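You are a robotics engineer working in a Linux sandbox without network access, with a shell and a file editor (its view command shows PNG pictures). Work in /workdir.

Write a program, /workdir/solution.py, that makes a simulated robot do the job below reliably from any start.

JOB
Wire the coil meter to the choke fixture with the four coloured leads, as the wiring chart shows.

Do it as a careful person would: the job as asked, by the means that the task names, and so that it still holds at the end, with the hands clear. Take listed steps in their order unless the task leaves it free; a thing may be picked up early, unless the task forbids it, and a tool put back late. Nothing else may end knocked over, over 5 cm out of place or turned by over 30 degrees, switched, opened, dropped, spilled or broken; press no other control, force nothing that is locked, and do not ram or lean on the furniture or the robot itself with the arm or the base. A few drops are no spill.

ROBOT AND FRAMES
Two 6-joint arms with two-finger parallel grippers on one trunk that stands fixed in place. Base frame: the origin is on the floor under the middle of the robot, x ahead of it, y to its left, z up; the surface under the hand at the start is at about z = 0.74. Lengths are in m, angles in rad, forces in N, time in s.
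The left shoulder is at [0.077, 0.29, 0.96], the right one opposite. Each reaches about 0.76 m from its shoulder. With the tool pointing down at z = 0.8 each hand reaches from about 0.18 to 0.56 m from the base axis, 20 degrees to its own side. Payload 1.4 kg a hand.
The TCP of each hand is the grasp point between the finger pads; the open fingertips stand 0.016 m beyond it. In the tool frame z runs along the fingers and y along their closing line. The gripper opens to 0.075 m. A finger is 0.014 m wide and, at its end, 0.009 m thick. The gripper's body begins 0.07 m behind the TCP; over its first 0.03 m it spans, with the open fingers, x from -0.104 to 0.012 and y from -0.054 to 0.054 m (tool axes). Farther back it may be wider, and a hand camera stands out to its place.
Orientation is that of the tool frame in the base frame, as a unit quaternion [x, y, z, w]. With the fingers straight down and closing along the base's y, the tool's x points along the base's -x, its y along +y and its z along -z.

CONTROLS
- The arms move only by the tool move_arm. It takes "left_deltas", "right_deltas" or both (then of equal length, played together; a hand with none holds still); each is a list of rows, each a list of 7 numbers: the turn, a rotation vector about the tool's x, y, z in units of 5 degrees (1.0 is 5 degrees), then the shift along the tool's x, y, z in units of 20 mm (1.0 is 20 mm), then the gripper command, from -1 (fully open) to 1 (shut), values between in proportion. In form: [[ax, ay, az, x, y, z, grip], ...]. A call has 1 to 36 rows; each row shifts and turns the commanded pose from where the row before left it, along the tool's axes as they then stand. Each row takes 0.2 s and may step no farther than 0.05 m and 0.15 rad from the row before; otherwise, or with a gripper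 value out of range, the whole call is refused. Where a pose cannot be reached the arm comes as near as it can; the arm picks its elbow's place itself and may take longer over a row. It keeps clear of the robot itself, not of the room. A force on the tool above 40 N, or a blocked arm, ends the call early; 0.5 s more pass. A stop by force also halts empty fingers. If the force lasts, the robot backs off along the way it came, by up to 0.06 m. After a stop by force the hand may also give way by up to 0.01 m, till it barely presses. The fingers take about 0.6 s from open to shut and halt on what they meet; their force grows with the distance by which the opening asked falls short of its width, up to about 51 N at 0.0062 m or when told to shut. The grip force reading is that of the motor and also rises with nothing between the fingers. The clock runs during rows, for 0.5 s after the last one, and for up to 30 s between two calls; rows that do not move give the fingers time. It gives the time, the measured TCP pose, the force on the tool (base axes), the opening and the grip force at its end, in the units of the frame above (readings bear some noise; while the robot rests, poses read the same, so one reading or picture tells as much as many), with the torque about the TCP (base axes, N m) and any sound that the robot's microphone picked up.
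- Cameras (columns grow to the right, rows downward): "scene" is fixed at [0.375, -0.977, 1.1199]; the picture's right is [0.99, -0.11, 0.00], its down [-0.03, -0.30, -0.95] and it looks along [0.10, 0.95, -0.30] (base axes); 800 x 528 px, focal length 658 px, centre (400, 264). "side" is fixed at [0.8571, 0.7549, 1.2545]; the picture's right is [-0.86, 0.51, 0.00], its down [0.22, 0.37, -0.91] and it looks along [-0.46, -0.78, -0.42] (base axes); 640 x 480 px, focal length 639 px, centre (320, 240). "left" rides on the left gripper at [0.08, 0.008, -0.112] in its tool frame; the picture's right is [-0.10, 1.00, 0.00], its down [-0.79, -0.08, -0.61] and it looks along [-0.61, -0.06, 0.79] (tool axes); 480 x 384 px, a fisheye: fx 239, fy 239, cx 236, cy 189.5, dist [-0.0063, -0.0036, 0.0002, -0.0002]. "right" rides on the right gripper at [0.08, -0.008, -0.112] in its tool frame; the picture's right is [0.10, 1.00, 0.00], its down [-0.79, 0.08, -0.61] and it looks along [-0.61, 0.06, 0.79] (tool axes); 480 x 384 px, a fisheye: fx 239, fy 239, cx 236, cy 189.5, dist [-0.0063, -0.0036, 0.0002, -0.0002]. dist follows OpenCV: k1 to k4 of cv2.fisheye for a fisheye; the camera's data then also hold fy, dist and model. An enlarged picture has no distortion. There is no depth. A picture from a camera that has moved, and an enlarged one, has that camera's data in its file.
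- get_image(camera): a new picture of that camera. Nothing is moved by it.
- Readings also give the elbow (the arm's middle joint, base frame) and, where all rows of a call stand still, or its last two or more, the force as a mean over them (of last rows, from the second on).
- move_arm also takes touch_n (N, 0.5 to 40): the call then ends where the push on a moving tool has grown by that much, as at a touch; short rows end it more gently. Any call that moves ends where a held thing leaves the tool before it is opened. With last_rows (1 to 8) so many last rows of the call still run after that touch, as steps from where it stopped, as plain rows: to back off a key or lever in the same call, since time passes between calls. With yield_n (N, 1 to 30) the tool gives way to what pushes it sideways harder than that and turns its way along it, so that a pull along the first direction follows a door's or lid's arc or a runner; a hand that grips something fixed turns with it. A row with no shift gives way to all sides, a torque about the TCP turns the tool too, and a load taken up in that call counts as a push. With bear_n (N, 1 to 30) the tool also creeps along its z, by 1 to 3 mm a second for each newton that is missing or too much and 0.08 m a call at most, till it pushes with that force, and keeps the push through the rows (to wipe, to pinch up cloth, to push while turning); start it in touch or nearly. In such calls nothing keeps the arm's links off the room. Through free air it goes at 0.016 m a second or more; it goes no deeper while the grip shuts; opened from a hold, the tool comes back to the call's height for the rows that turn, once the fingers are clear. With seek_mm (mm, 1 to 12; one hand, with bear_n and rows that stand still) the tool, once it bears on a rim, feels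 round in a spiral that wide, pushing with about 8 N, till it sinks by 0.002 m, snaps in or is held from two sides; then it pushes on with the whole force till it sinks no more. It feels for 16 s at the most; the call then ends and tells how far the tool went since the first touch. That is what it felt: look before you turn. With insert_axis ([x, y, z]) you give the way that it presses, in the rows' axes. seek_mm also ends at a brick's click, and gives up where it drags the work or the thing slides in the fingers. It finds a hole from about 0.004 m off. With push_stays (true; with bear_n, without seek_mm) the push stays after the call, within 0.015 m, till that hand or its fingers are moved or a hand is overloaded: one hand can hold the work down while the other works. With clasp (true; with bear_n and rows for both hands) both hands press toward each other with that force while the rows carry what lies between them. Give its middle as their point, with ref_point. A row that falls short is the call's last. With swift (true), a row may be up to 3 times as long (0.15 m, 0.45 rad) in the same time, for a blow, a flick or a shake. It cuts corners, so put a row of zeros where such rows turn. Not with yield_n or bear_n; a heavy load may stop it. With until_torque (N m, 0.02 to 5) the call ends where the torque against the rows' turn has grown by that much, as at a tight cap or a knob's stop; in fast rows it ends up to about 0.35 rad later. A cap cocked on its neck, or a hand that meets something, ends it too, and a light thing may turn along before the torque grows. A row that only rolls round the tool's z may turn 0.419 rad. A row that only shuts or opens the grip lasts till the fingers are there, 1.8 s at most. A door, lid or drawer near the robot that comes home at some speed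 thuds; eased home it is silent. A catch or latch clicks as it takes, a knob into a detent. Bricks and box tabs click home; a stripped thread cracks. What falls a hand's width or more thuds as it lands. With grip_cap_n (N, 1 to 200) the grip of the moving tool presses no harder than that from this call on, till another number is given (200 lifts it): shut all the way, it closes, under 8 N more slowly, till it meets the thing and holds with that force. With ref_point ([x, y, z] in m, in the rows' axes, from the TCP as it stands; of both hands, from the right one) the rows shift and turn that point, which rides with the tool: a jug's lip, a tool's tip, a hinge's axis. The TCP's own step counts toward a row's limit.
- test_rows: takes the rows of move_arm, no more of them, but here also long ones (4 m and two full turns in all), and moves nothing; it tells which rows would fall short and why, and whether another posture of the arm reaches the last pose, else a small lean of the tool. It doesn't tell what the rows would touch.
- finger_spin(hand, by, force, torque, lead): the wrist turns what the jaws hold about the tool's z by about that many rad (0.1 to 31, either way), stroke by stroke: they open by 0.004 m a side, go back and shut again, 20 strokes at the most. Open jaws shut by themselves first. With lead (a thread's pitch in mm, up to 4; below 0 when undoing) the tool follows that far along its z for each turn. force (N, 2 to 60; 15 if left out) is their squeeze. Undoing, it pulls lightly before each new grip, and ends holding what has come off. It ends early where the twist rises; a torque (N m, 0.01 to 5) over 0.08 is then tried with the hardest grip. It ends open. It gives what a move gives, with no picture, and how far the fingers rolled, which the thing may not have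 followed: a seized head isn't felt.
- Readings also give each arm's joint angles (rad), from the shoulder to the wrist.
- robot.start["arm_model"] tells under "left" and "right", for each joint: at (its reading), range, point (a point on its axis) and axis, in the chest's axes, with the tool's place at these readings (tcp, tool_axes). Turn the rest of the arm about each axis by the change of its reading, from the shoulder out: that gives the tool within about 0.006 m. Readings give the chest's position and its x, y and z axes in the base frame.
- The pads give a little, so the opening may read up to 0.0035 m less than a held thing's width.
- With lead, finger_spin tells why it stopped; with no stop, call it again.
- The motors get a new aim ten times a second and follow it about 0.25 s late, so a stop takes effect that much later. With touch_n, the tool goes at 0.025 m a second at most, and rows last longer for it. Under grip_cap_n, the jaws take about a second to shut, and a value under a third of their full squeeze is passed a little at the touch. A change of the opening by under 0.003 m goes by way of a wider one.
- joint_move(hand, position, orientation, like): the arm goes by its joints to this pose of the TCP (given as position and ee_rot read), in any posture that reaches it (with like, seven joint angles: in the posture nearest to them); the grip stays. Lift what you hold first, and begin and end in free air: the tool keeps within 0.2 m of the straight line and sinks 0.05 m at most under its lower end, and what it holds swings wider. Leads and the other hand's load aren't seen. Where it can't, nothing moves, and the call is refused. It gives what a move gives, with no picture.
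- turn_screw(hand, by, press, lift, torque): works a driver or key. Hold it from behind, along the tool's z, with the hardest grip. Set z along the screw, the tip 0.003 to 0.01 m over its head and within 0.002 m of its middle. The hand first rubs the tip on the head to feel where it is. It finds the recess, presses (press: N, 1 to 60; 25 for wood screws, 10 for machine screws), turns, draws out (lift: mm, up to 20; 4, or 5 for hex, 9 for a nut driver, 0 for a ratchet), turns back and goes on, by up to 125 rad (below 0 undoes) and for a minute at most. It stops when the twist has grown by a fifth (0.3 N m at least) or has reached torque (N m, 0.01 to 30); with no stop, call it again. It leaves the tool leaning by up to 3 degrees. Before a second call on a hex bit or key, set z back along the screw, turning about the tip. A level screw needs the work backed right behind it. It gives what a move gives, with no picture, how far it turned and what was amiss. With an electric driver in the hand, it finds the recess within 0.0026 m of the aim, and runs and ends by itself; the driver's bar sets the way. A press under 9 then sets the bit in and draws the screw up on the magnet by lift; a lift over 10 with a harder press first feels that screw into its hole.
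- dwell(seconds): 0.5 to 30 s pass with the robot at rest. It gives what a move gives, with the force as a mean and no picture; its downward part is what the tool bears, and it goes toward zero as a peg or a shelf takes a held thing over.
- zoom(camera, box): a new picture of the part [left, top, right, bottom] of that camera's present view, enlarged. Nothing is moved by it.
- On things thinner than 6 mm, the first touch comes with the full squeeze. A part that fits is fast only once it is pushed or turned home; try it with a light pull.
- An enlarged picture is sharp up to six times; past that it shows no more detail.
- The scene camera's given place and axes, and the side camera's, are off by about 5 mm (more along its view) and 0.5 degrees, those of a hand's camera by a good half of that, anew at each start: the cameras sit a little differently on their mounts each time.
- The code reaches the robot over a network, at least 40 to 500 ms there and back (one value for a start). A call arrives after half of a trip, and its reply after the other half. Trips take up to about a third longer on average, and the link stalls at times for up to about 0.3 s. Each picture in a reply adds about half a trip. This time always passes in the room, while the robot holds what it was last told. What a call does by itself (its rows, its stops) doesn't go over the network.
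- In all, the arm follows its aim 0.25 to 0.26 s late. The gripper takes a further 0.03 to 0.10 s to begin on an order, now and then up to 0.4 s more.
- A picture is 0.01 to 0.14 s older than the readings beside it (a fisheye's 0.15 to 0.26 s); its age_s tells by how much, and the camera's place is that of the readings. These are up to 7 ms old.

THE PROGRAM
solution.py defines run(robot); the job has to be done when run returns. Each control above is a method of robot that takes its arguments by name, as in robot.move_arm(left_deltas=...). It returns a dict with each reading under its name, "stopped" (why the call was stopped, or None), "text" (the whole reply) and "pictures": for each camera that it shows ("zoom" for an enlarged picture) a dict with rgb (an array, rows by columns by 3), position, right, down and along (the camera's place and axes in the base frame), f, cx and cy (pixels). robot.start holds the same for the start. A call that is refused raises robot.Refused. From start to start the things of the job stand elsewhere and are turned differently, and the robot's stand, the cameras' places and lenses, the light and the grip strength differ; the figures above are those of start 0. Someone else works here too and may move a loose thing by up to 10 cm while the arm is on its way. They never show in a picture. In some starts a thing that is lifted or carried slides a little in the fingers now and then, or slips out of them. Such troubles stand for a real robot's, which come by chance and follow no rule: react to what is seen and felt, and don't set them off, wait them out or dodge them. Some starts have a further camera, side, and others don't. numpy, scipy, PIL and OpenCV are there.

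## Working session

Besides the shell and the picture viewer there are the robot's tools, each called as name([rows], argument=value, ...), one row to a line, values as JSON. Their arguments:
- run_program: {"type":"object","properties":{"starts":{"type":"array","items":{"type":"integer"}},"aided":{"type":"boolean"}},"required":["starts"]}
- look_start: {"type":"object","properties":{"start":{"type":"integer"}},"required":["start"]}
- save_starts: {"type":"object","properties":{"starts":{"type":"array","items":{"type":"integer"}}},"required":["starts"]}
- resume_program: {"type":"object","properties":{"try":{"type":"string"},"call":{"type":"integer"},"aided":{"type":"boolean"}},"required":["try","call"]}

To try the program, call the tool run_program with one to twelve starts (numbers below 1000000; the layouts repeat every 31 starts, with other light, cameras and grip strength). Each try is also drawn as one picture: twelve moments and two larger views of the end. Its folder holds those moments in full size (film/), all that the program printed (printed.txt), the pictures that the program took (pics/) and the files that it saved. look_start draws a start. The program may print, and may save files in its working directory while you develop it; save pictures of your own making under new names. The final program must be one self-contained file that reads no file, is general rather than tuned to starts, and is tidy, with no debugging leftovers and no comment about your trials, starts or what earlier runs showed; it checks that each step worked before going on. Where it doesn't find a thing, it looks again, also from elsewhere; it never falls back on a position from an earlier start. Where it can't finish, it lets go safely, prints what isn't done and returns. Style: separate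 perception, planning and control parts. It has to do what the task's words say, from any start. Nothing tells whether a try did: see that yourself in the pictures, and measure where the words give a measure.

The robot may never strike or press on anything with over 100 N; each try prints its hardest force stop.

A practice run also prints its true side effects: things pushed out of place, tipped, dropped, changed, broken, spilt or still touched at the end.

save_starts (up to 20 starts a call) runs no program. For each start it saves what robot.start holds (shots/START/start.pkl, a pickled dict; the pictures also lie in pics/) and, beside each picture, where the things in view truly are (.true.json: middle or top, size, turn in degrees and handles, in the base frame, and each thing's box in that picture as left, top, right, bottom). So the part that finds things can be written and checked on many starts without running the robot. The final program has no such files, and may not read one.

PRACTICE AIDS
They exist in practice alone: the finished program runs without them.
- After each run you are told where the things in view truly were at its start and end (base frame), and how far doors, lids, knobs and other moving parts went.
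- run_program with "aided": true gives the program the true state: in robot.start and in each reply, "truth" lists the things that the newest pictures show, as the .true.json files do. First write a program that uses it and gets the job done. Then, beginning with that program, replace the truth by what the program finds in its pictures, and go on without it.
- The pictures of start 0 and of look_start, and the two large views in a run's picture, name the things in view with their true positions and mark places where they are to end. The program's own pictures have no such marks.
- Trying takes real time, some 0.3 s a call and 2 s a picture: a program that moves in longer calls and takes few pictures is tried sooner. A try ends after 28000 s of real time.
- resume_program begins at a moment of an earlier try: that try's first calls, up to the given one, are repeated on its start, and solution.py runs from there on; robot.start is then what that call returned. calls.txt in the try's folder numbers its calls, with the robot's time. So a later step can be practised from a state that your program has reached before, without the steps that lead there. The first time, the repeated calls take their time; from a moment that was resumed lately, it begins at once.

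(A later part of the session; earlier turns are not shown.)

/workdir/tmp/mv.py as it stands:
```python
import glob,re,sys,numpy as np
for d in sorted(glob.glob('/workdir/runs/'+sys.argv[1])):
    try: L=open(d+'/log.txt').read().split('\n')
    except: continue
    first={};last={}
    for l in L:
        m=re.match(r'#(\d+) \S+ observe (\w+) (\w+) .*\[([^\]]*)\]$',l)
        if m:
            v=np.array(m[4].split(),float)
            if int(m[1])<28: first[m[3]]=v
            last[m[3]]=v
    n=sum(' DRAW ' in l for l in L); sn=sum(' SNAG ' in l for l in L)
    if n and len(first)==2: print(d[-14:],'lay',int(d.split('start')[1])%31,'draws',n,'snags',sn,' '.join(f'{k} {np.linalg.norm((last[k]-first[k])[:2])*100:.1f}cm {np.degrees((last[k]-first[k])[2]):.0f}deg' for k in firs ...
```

run_program(starts=[155,156,157,158,159,160,161,162,163,164,165,166])

```text
start 155: the program ran to its end; ended at 820 s after 403 calls; force stops 0; side effects: none; picture: runs/038_start155/film.png
truly, at the start (base frame, m): red lead middle [0.575, -0.437, 0.743]; red plug middle [0.453, -0.343, 0.746], turned -119.0 degrees; red plug middle [0.431, -0.381, 0.746], turned -119.0 degrees; yellow lead middle [0.461, 0.307, 0.743]; yellow plug middle [0.329, 0.387, 0.746], turned -113.0 degrees; yellow plug middle [0.312, 0.347, 0.746], turned -113.0 degrees; blue lead middle [0.432, 0.202, 0.743]; blue plug middle [0.282, 0.206, 0.746], turned -93.0 degrees; blue plug middle [0.28, 0.162, 0.746], turned -93.0 degrees; green lead middle [0.425, -0.363, 0.745]; green plug middle [0.274, -0.381, 0.746], turned -75.0 degrees; green plug middle [0.285, -0.424, 0.746], turned -75.0 degrees; choke fixture middle [0.437, -0.172, 0.771], turned -101.0 degrees; coil meter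 middle [0.487, 0.065, 0.794], turned -90.0 degrees
truly, at the end (base frame, m): red lead middle [0.51, -0.017, 0.837]; red plug middle [0.411, -0.13, 0.786], turned -97.0 degrees; red plug middle [0.453, 0.137, 0.8], turned -48.0 degrees; yellow lead middle [0.523, -0.015, 0.848]; yellow plug middle [0.418, -0.094, 0.786], turned -174.0 degrees; yellow plug middle [0.453, 0.101, 0.8], turned -109.0 degrees; blue lead middle [0.478, -0.064, 0.854]; blue plug middle [0.453, 0.029, 0.8], turned -113.0 degrees; blue plug middle [0.397, -0.2, 0.786], turned -62.0 degrees; green lead middle [0.481, -0.118, 0.824]; green plug middle [0.389, -0.236, 0.786], turned -80.0 degrees; green plug middle [0.453, -0.007, 0.801], turned -52.0 degrees; choke fixture middle [0.437, -0.172, 0.771], turned -101.0 degrees
cpu 92

start 156: the program ran to its end; ended at 949 s after 467 calls; force stops 0; side effects: none; picture: runs/038_start156/film.png
truly, at the start (base frame, m): red lead middle [0.541, -0.327, 0.743]; red plug middle [0.385, -0.308, 0.746], turned -77.0 degrees; red plug middle [0.396, -0.351, 0.746], turned -77.0 degrees; yellow lead middle [0.566, 0.347, 0.743]; yellow plug middle [0.425, 0.413, 0.746], turned -101.0 degrees; yellow plug middle [0.417, 0.37, 0.746], turned -101.0 degrees; blue lead middle [0.551, 0.16, 0.743]; blue plug middle [0.429, 0.255, 0.746], turned -120.0 degrees; blue plug middle [0.408, 0.216, 0.746], turned -120.0 degrees; green lead middle [0.456, -0.467, 0.743]; green plug middle [0.305, -0.439, 0.746], turned -92.0 degrees; green plug middle [0.303, -0.483, 0.746], turned -92.0 degrees; choke fixture middle [0.429, -0.162, 0.771], turned -96.0 degrees; coil meter middle [0.487, 0.065, 0.794], turned -90.0 degrees
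truly, at the end (base frame, m): red lead middle [0.504, -0.03, 0.85]; red plug middle [0.398, -0.122, 0.786], turned -91.0 degrees; red plug middle [0.451, 0.137, 0.8], turned -54.0 degrees; yellow lead middle [0.515, -0.015, 0.846]; yellow plug middle [0.402, -0.086, 0.786], turned -167.0 degrees; yellow plug middle [0.451, 0.101, 0.8], turned -112.0 degrees; blue lead middle [0.514, -0.077, 0.833]; blue plug middle [0.452, 0.029, 0.8], turned 173.0 degrees; blue plug middle [0.39, -0.194, 0.786], turned -101.0 degrees; green lead middle [0.49, -0.12, 0.845]; green plug middle [0.387, -0.229, 0.786], turned -93.0 degrees; green plug middle [0.453, -0.007, 0.8], turned 47.0 degrees; choke fixture middle [0.429, -0.162, 0.771], turned -96.0 degrees
cpu 101

start 157: the program ran to its end; ended at 753 s after 446 calls; force stops 0; side effects: none; picture: runs/038_start157/film.png
truly, at the start (base frame, m): red lead middle [0.395, -0.214, 0.743]; red plug middle [0.262, -0.137, 0.746], turned -95.0 degrees; red plug middle [0.258, -0.181, 0.746], turned -95.0 degrees; yellow lead middle [0.459, 0.512, 0.743]; yellow plug middle [0.306, 0.493, 0.746], turned -75.0 degrees; yellow plug middle [0.318, 0.45, 0.746], turned -75.0 degrees; blue lead middle [0.415, 0.35, 0.743]; blue plug middle [0.262, 0.367, 0.746], turned -88.0 degrees; blue plug middle [0.263, 0.323, 0.746], turned -88.0 degrees; green lead middle [0.489, -0.43, 0.743]; green plug middle [0.345, -0.374, 0.746], turned -103.0 degrees; green plug middle [0.335, -0.417, 0.746], turned -103.0 degrees; coil meter middle [0.438, 0.165, 0.794], turned -90.0 degrees; choke fixture middle [0.395, -0.07, 0.771], turned -91.0 degrees
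truly, at the end (base frame, m): red lead middle [0.452, 0.087, 0.847]; red plug middle [0.361, -0.034, 0.786], turned -77.0 degrees; red plug middle [0.403, 0.237, 0.8], turned -106.0 degrees; yellow lead middle [0.471, 0.083, 0.845]; yellow plug middle [0.361, 0.002, 0.786], turned -180.0 degrees; yellow plug middle [0.403, 0.201, 0.8], turned -104.0 degrees; blue lead middle [0.459, -0.008, 0.822]; blue plug middle [0.36, -0.106, 0.786], turned 170.0 degrees; blue plug middle [0.403, 0.129, 0.801], turned -109.0 degrees; green lead middle [0.449, -0.021, 0.792]; green plug middle [0.359, -0.142, 0.786], turned -57.0 degrees; green plug middle [0.403, 0.093, 0.8], turned 73.0 degrees
cpu 107

start 158: the program ran to its end; ended at 1142 s after 675 calls; force stops 0; side effects: none; picture: runs/038_start158/film.png
truly, at the start (base frame, m): red lead middle [0.498, -0.34, 0.743]; red plug middle [0.361, -0.268, 0.746], turned -108.0 degrees; red plug middle [0.347, -0.31, 0.746], turned -107.0 degrees; yellow lead middle [0.518, 0.479, 0.743]; yellow plug middle [0.363, 0.473, 0.746], turned -79.0 degrees; yellow plug middle [0.371, 0.43, 0.746], turned -79.0 degrees; blue lead middle [0.544, 0.192, 0.743]; blue plug middle [0.435, 0.301, 0.746], turned -127.0 degrees; blue plug middle [0.408, 0.266, 0.746], turned -127.0 degrees; green lead middle [0.487, -0.396, 0.743]; green plug middle [0.336, -0.393, 0.746], turned -88.0 degrees; green plug middle [0.335, -0.415, 0.746], turned -85.0 degrees; coil meter middle [0.537, 0.115, 0.795], turned -90.0 degrees; choke fixture middle [0.513, -0.108, 0.771], turned -85.0 degrees
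truly, at the end (base frame, m): red lead middle [0.574, 0.033, 0.834]; red plug middle [0.503, 0.187, 0.8], turned 16.0 degrees; red plug middle [0.476, -0.075, 0.786], turned 94.0 degrees; yellow lead middle [0.578, 0.039, 0.837]; yellow plug middle [0.473, -0.039, 0.786], turned -156.0 degrees; yellow plug middle [0.503, 0.151, 0.8], turned -91.0 degrees; blue lead middle [0.545, -0.05, 0.805]; blue plug middle [0.482, -0.147, 0.786], turned 19.0 degrees; blue plug middle [0.503, 0.079, 0.8], turned -136.0 degrees; green lead middle [0.562, -0.066, 0.82]; green plug middle [0.485, -0.183, 0.786], turned -72.0 degrees; green plug middle [0.503, 0.043, 0.8], turned -47.0 degrees
cpu 127

start 159: the program ran to its end; ended at 791 s after 512 calls; force stops 0; side effects: none; picture: runs/038_start159/film.png
truly, at the start (base frame, m): red lead middle [0.477, -0.286, 0.743]; red plug middle [0.328, -0.325, 0.746], turned -67.0 degrees; red plug middle [0.346, -0.366, 0.746], turned -67.0 degrees; yellow lead middle [0.489, 0.323, 0.743]; yellow plug middle [0.346, 0.381, 0.746], turned -104.0 degrees; yellow plug middle [0.336, 0.338, 0.746], turned -104.0 degrees; blue lead middle [0.524, 0.211, 0.743]; blue plug middle [0.379, 0.182, 0.746], turned -84.0 degrees; blue plug middle [0.384, 0.138, 0.746], turned -84.0 degrees; green lead middle [0.563, -0.447, 0.743]; green plug middle [0.413, -0.477, 0.746], turned -70.0 degrees; green plug middle [0.427, -0.518, 0.746], turned -70.0 degrees; choke fixture middle [0.512, -0.173, 0.772], turned -115.0 degrees; coil meter middle [0.537, 0.065, 0.794], turned -90.0 degrees
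truly, at the end (base frame, m): red lead middle [0.581, 0.017, 0.822]; red plug middle [0.503, 0.137, 0.8], turned 26.0 degrees; red plug middle [0.484, -0.123, 0.786], turned -8.0 degrees; yellow lead middle [0.594, -0.001, 0.844]; yellow plug middle [0.506, -0.094, 0.786], turned 167.0 degrees; yellow plug middle [0.503, 0.101, 0.8], turned -93.0 degrees; blue lead middle [0.489, -0.019, 0.828]; blue plug middle [0.503, 0.029, 0.8], turned -109.0 degrees; blue plug middle [0.441, -0.181, 0.786], turned -80.0 degrees; green lead middle [0.531, -0.123, 0.797]; green plug middle [0.418, -0.209, 0.786], turned -102.0 degrees; green plug middle [0.503, -0.007, 0.8], turned 44.0 degrees
cpu 106

start 160: the program ran to its end; ended at 944 s after 477 calls; force stops 0; side effects: none; picture: runs/038_start160/film.png
truly, at the start (base frame, m): red lead middle [0.484, -0.254, 0.743]; red plug middle [0.331, -0.233, 0.746], turned -90.0 degrees; red plug middle [0.331, -0.277, 0.746], turned -90.0 degrees; yellow lead middle [0.496, 0.419, 0.743]; yellow plug middle [0.346, 0.455, 0.746], turned -95.0 degrees; yellow plug middle [0.342, 0.411, 0.746], turned -95.0 degrees; blue lead middle [0.488, 0.25, 0.743]; blue plug middle [0.339, 0.233, 0.746], turned -85.0 degrees; blue plug middle [0.343, 0.189, 0.746], turned -85.0 degrees; green lead middle [0.492, -0.372, 0.743]; green plug middle [0.344, -0.329, 0.746], turned -98.0 degrees; green plug middle [0.338, -0.373, 0.746], turned -98.0 degrees; choke fixture middle [0.492, -0.121, 0.772], turned -104.0 degrees; coil meter middle [0.538, 0.115, 0.794], turned -90.0 degrees
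truly, at the end (base frame, m): red lead middle [0.537, 0.051, 0.828]; red plug middle [0.503, 0.187, 0.8], turned 12.0 degrees; red plug middle [0.469, -0.077, 0.786], turned 29.0 degrees; yellow lead middle [0.574, 0.044, 0.849]; yellow plug middle [0.477, -0.042, 0.786], turned 103.0 degrees; yellow plug middle [0.503, 0.151, 0.8], turned -105.0 degrees; blue lead middle [0.533, -0.006, 0.861]; blue plug middle [0.503, 0.079, 0.8], turned -96.0 degrees; blue plug middle [0.453, -0.147, 0.786], turned -60.0 degrees; green lead middle [0.548, -0.079, 0.8]; green plug middle [0.445, -0.183, 0.786], turned -86.0 degrees; green plug middle [0.503, 0.043, 0.8], turned 47.0 degrees
cpu 100

start 161: the program ran to its end; ended at 1170 s after 654 calls; force stops 0; side effects: none; picture: runs/038_start161/film.png
truly, at the start (base frame, m): red lead middle [0.556, -0.243, 0.743]; red plug middle [0.406, -0.217, 0.746], turned -59.0 degrees; red plug middle [0.429, -0.255, 0.746], turned -59.0 degrees; yellow lead middle [0.617, 0.316, 0.744]; yellow plug middle [0.486, 0.403, 0.746], turned -114.0 degrees; yellow plug middle [0.473, 0.361, 0.746], turned -119.0 degrees; blue lead middle [0.497, 0.287, 0.744]; blue plug middle [0.344, 0.297, 0.746], turned -89.0 degrees; blue plug middle [0.346, 0.252, 0.746], turned -85.0 degrees; green lead middle [0.524, -0.435, 0.743]; green plug middle [0.386, -0.368, 0.746], turned -108.0 degrees; green plug middle [0.372, -0.41, 0.746], turned -108.0 degrees; choke fixture middle [0.578, -0.12, 0.771], turned -93.0 degrees; coil meter middle [0.537, 0.115, 0.794], turned -90.0 degrees
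truly, at the end (base frame, m): red lead middle [0.51, -0.005, 0.83]; red plug middle [0.546, -0.082, 0.786], turned -69.0 degrees; red plug middle [0.503, 0.187, 0.8], turned -58.0 degrees; yellow lead middle [0.595, 0.066, 0.848]; yellow plug middle [0.547, -0.046, 0.786], turned -174.0 degrees; yellow plug middle [0.503, 0.151, 0.8], turned -107.0 degrees; blue lead middle [0.589, 0.015, 0.844]; blue plug middle [0.503, 0.079, 0.8], turned -178.0 degrees; blue plug middle [0.542, -0.153, 0.786], turned 44.0 degrees; green lead middle [0.597, -0.063, 0.808]; green plug middle [0.54, -0.189, 0.786], turned -95.0 degrees; green plug middle [0.503, 0.043, 0.8], turned -64.0 degrees
cpu 132

start 162: the program ran to its end; ended at 1376 s after 815 calls; force stops 0; side effects: none; picture: runs/038_start162/film.png
truly, at the start (base frame, m): red lead middle [0.551, -0.264, 0.743]; red plug middle [0.413, -0.288, 0.746], turned -74.0 degrees; red plug middle [0.426, -0.33, 0.746], turned -74.0 degrees; yellow lead middle [0.538, 0.37, 0.743]; yellow plug middle [0.415, 0.463, 0.746], turned -119.0 degrees; yellow plug middle [0.394, 0.424, 0.746], turned -119.0 degrees; blue lead middle [0.51, 0.151, 0.797]; blue plug middle [0.408, 0.217, 0.746], turned -97.0 degrees; blue plug middle [0.402, 0.172, 0.746], turned -97.0 degrees; green lead middle [0.502, -0.376, 0.743]; green plug middle [0.353, -0.412, 0.746], turned -68.0 degrees; green plug middle [0.369, -0.453, 0.746], turned -68.0 degrees; choke fixture middle [0.474, -0.122, 0.771], turned -121.0 degrees; coil meter middle [0.537, 0.115, 0.794], turned -90.0 degrees
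truly, at the end (base frame, m): red lead middle [0.558, 0.046, 0.85]; red plug middle [0.463, -0.074, 0.786], turned -108.0 degrees; red plug middle [0.503, 0.187, 0.8], turned -93.0 degrees; yellow lead middle [0.583, 0.039, 0.84]; yellow plug middle [0.482, -0.043, 0.786], turned 178.0 degrees; yellow plug middle [0.503, 0.151, 0.8], turned -111.0 degrees; blue lead middle [0.45, -0.061, 0.813]; blue plug middle [0.426, -0.135, 0.786], turned -4.0 degrees; blue plug middle [0.503, 0.079, 0.8], turned -75.0 degrees; green lead middle [0.527, -0.074, 0.82]; green plug middle [0.407, -0.167, 0.786], turned -92.0 degrees; green plug middle [0.503, 0.043, 0.8], turned 43.0 degrees
cpu 141

start 163: the program ran to its end; ended at 804 s after 408 calls; force stops 0; side effects: none; picture: runs/038_start163/film.png
truly, at the start (base frame, m): red lead middle [0.519, -0.373, 0.743]; red plug middle [0.376, -0.316, 0.746], turned -105.0 degrees; red plug middle [0.365, -0.359, 0.746], turned -104.0 degrees; yellow lead middle [0.578, 0.444, 0.743]; yellow plug middle [0.438, 0.379, 0.746], turned -57.0 degrees; yellow plug middle [0.462, 0.342, 0.746], turned -57.0 degrees; blue lead middle [0.518, 0.262, 0.743]; blue plug middle [0.368, 0.301, 0.746], turned -97.0 degrees; blue plug middle [0.363, 0.257, 0.746], turned -97.0 degrees; green lead middle [0.618, -0.443, 0.743]; green plug middle [0.467, -0.475, 0.746], turned -73.0 degrees; green plug middle [0.482, -0.516, 0.746], turned -69.0 degrees; choke fixture middle [0.533, -0.175, 0.771], turned -99.0 degrees; coil meter middle [0.538, 0.065, 0.794], turned -90.0 degrees
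truly, at the end (base frame, m): red lead middle [0.567, -0.015, 0.868]; red plug middle [0.505, -0.134, 0.786], turned -87.0 degrees; red plug middle [0.503, 0.137, 0.8], turned -46.0 degrees; yellow lead middle [0.595, 0.001, 0.847]; yellow plug middle [0.511, -0.098, 0.786], turned -167.0 degrees; yellow plug middle [0.503, 0.101, 0.8], turned -111.0 degrees; blue lead middle [0.564, -0.057, 0.862]; blue plug middle [0.493, -0.205, 0.786], turned -151.0 degrees; blue plug middle [0.503, 0.029, 0.8], turned -109.0 degrees; green lead middle [0.568, -0.124, 0.812]; green plug middle [0.488, -0.24, 0.786], turned -104.0 degrees; green plug middle [0.503, -0.007, 0.8], turned -52.0 degrees
cpu 95

start 164: the program ran to its end; ended at 1043 s after 599 calls; force stops 0; side effects: none; picture: runs/038_start164/film.png
truly, at the start (base frame, m): red lead middle [0.441, -0.281, 0.743]; red plug middle [0.297, -0.335, 0.747], turned -62.0 degrees; red plug middle [0.318, -0.374, 0.746], turned -61.0 degrees; yellow lead middle [0.505, 0.227, 0.744]; yellow plug middle [0.383, 0.321, 0.746], turned -120.0 degrees; yellow plug middle [0.363, 0.285, 0.746], turned -123.0 degrees; blue lead middle [0.456, 0.202, 0.744]; blue plug middle [0.309, 0.224, 0.746], turned -90.0 degrees; blue plug middle [0.297, 0.184, 0.746], turned -91.0 degrees; green lead middle [0.521, -0.488, 0.743]; green plug middle [0.386, -0.456, 0.746], turned -95.0 degrees; green plug middle [0.383, -0.5, 0.746], turned -95.0 degrees; choke fixture middle [0.442, -0.217, 0.772], turned -107.0 degrees; coil meter middle [0.488, 0.015, 0.794], turned -90.0 degrees
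truly, at the end (base frame, m): red lead middle [0.521, -0.06, 0.827]; red plug middle [0.419, -0.173, 0.786], turned -80.0 degrees; red plug middle [0.453, 0.087, 0.8], turned 88.0 degrees; yellow lead middle [0.507, -0.057, 0.852]; yellow plug middle [0.43, -0.139, 0.786], turned 166.0 degrees; yellow plug middle [0.453, 0.051, 0.8], turned -107.0 degrees; blue lead middle [0.49, -0.106, 0.868]; blue plug middle [0.453, -0.021, 0.8], turned 179.0 degrees; blue plug middle [0.399, -0.242, 0.786], turned 164.0 degrees; green lead middle [0.51, -0.186, 0.802]; green plug middle [0.389, -0.276, 0.786], turned -106.0 degrees; green plug middle [0.453, -0.057, 0.8], turned -75.0 degrees; choke fixture middle [0.442, -0.217, 0.771], turned -107.0 degrees
cpu 124

start 165: the program ran to its end; ended at 684 s after 408 calls; force stops 0; side effects: none; picture: runs/038_start165/film.png
truly, at the start (base frame, m): red lead middle [0.365, -0.378, 0.743]; red plug middle [0.248, -0.278, 0.746], turned -123.0 degrees; red plug middle [0.224, -0.315, 0.746], turned -123.0 degrees; yellow lead middle [0.454, 0.424, 0.743]; yellow plug middle [0.3, 0.439, 0.746], turned -87.0 degrees; yellow plug middle [0.303, 0.395, 0.746], turned -87.0 degrees; blue lead middle [0.403, 0.216, 0.743]; blue plug middle [0.254, 0.234, 0.746], turned -98.0 degrees; blue plug middle [0.248, 0.19, 0.746], turned -98.0 degrees; green lead middle [0.458, -0.527, 0.743]; green plug middle [0.337, -0.432, 0.746], turned -120.0 degrees; green plug middle [0.315, -0.47, 0.746], turned -120.0 degrees; coil meter middle [0.437, 0.065, 0.794], turned -90.0 degrees; choke fixture middle [0.488, -0.158, 0.771], turned -95.0 degrees
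truly, at the end (base frame, m): red lead middle [0.508, 0.021, 0.846]; red plug middle [0.457, -0.119, 0.786], turned -90.0 degrees; red plug middle [0.404, 0.137, 0.8], turned -41.0 degrees; yellow lead middle [0.518, 0.025, 0.832]; yellow plug middle [0.46, -0.083, 0.786], turned -164.0 degrees; yellow plug middle [0.403, 0.101, 0.8], turned -97.0 degrees; blue lead middle [0.494, -0.053, 0.835]; blue plug middle [0.403, 0.029, 0.8], turned -97.0 degrees; blue plug middle [0.451, -0.191, 0.786], turned -52.0 degrees; green lead middle [0.508, -0.103, 0.829]; green plug middle [0.448, -0.227, 0.786], turned -76.0 degrees; green plug middle [0.403, -0.007, 0.8], turned -38.0 degrees
cpu 96

start 166: the program ran to its end; ended at 881 s after 455 calls; force stops 0; side effects: none; picture: runs/038_start166/film.png
truly, at the start (base frame, m): red lead middle [0.465, -0.154, 0.744]; red plug middle [0.354, -0.046, 0.746], turned -110.0 degrees; red plug middle [0.338, -0.087, 0.746], turned -110.0 degrees; yellow lead middle [0.498, 0.519, 0.744]; yellow plug middle [0.343, 0.56, 0.747], turned -99.0 degrees; yellow plug middle [0.352, 0.526, 0.747], turned -102.0 degrees; blue lead middle [0.393, 0.497, 0.743]; blue plug middle [0.255, 0.412, 0.746], turned -50.0 degrees; blue plug middle [0.297, 0.387, 0.746], turned -57.0 degrees; green lead middle [0.374, -0.206, 0.743]; green plug middle [0.22, -0.208, 0.746], turned -81.0 degrees; green plug middle [0.227, -0.252, 0.746], turned -81.0 degrees; coil meter middle [0.437, 0.215, 0.794], turned -90.0 degrees; choke fixture middle [0.491, -0.01, 0.771], turned -85.0 degrees
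truly, at the end (base frame, m): red lead middle [0.503, 0.166, 0.844]; red plug middle [0.454, 0.023, 0.786], turned -70.0 degrees; red plug middle [0.403, 0.287, 0.8], turned -75.0 degrees; yellow lead middle [0.482, 0.132, 0.844]; yellow plug middle [0.403, 0.251, 0.8], turned -97.0 degrees; yellow plug middle [0.451, 0.059, 0.786], turned 3.0 degrees; blue lead middle [0.499, 0.078, 0.835]; blue plug middle [0.403, 0.179, 0.8], turned -170.0 degrees; blue plug middle [0.46, -0.049, 0.786], turned -125.0 degrees; green lead middle [0.505, 0.052, 0.828]; green plug middle [0.463, -0.085, 0.786], turned -71.0 degrees; green plug middle [0.403, 0.143, 0.8], turned 47.0 degrees; coil meter middle [0.437, 0.215, 0.794], turned -90.0 degrees
cpu 109
```

```bash
cd /workdir; ls; ls runs | tail -15; for s in 155 156 157 158 159 160 161 162 163 164 165 166; do echo "== $s"; grep -ciE "heard|thud" runs/038_start$s/log.txt; grep -iE "thud|slip|left the" runs/038_start$s/log.txt | cut -c1-200 | head -5; done
```

```text
pics
runs
shots
solution.py
src
start0
tmp
037_start17
037_start19
037_start8
038_start155
038_start156
038_start157
038_start158
038_start159
038_start160
038_start161
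038_start162
038_start163
038_start164
038_start165
038_start166
== 155
8
== 156
8
== 157
8
== 158
10
#475 799s play left 2 [0.370 -0.041 0.812] strain 2.2 F (-1.100 1.000 -0.200) w 0.000 (stopped in row 1 (left hand): the held thing left the tool; the commanded pose is now the measured one)
== 159
9
#140 221s play right 5 [0.448 -0.278 1.204] strain 3.8 F (1.200 -1.400 2.3) w 0.011 (heard: thud)
== 160
8
== 161
8
== 162
10
== 163
8
== 164
8
== 165
8
== 166
8
```

```bash
cd /workdir; python tmp/mv.py '038*'; wc -l src/*; cat tmp/build.py
```

```text
s/038_start156 lay 1 draws 1 snags 0 meter 1.0cm 0deg fixture 0.5cm -0deg
s/038_start158 lay 3 draws 1 snags 0 meter 0.2cm 0deg fixture 0.2cm 0deg
s/038_start159 lay 4 draws 1 snags 0 meter 0.4cm -0deg fixture 2.3cm -12deg
s/038_start160 lay 5 draws 1 snags 0 meter 0.6cm 1deg fixture 0.3cm 2deg
s/038_start161 lay 6 draws 1 snags 1 meter 0.8cm -1deg fixture 0.6cm -0deg
s/038_start162 lay 7 draws 2 snags 2 meter 0.4cm -0deg fixture 0.6cm 0deg
s/038_start164 lay 9 draws 1 snags 0 meter 1.0cm -1deg fixture 0.5cm -1deg
    98 src/p00_head.py
    63 src/p05_chain.py
   150 src/p10_view.py
   251 src/p20_panels.py
   307 src/p30_plugs.py
    83 src/p40_chart.py
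    68 src/p45_estimate.py
   180 src/p50_room.py
   333 src/p55_grips.py
   255 src/p60_hand.py
   326 src/p70_cell.py
   370 src/p75_handling.py
   239 src/p80_job.py
   103 src/p90_dev.py
  2826 total
import glob,sys,re
final='final' in sys.argv
s=''.join(open(f).read() for f in sorted(glob.glob('/workdir/src/p[0-8]*.py' if final else '/workdir/src/p*.py')))
if final: s=''.join(l for l in s.splitlines(True) if not l.rstrip().endswith('# DEV'))
compile(s,'solution.py','exec')
open('/workdir/solution.py','w').write(s); print(len(s.splitlines()),'lines')
```

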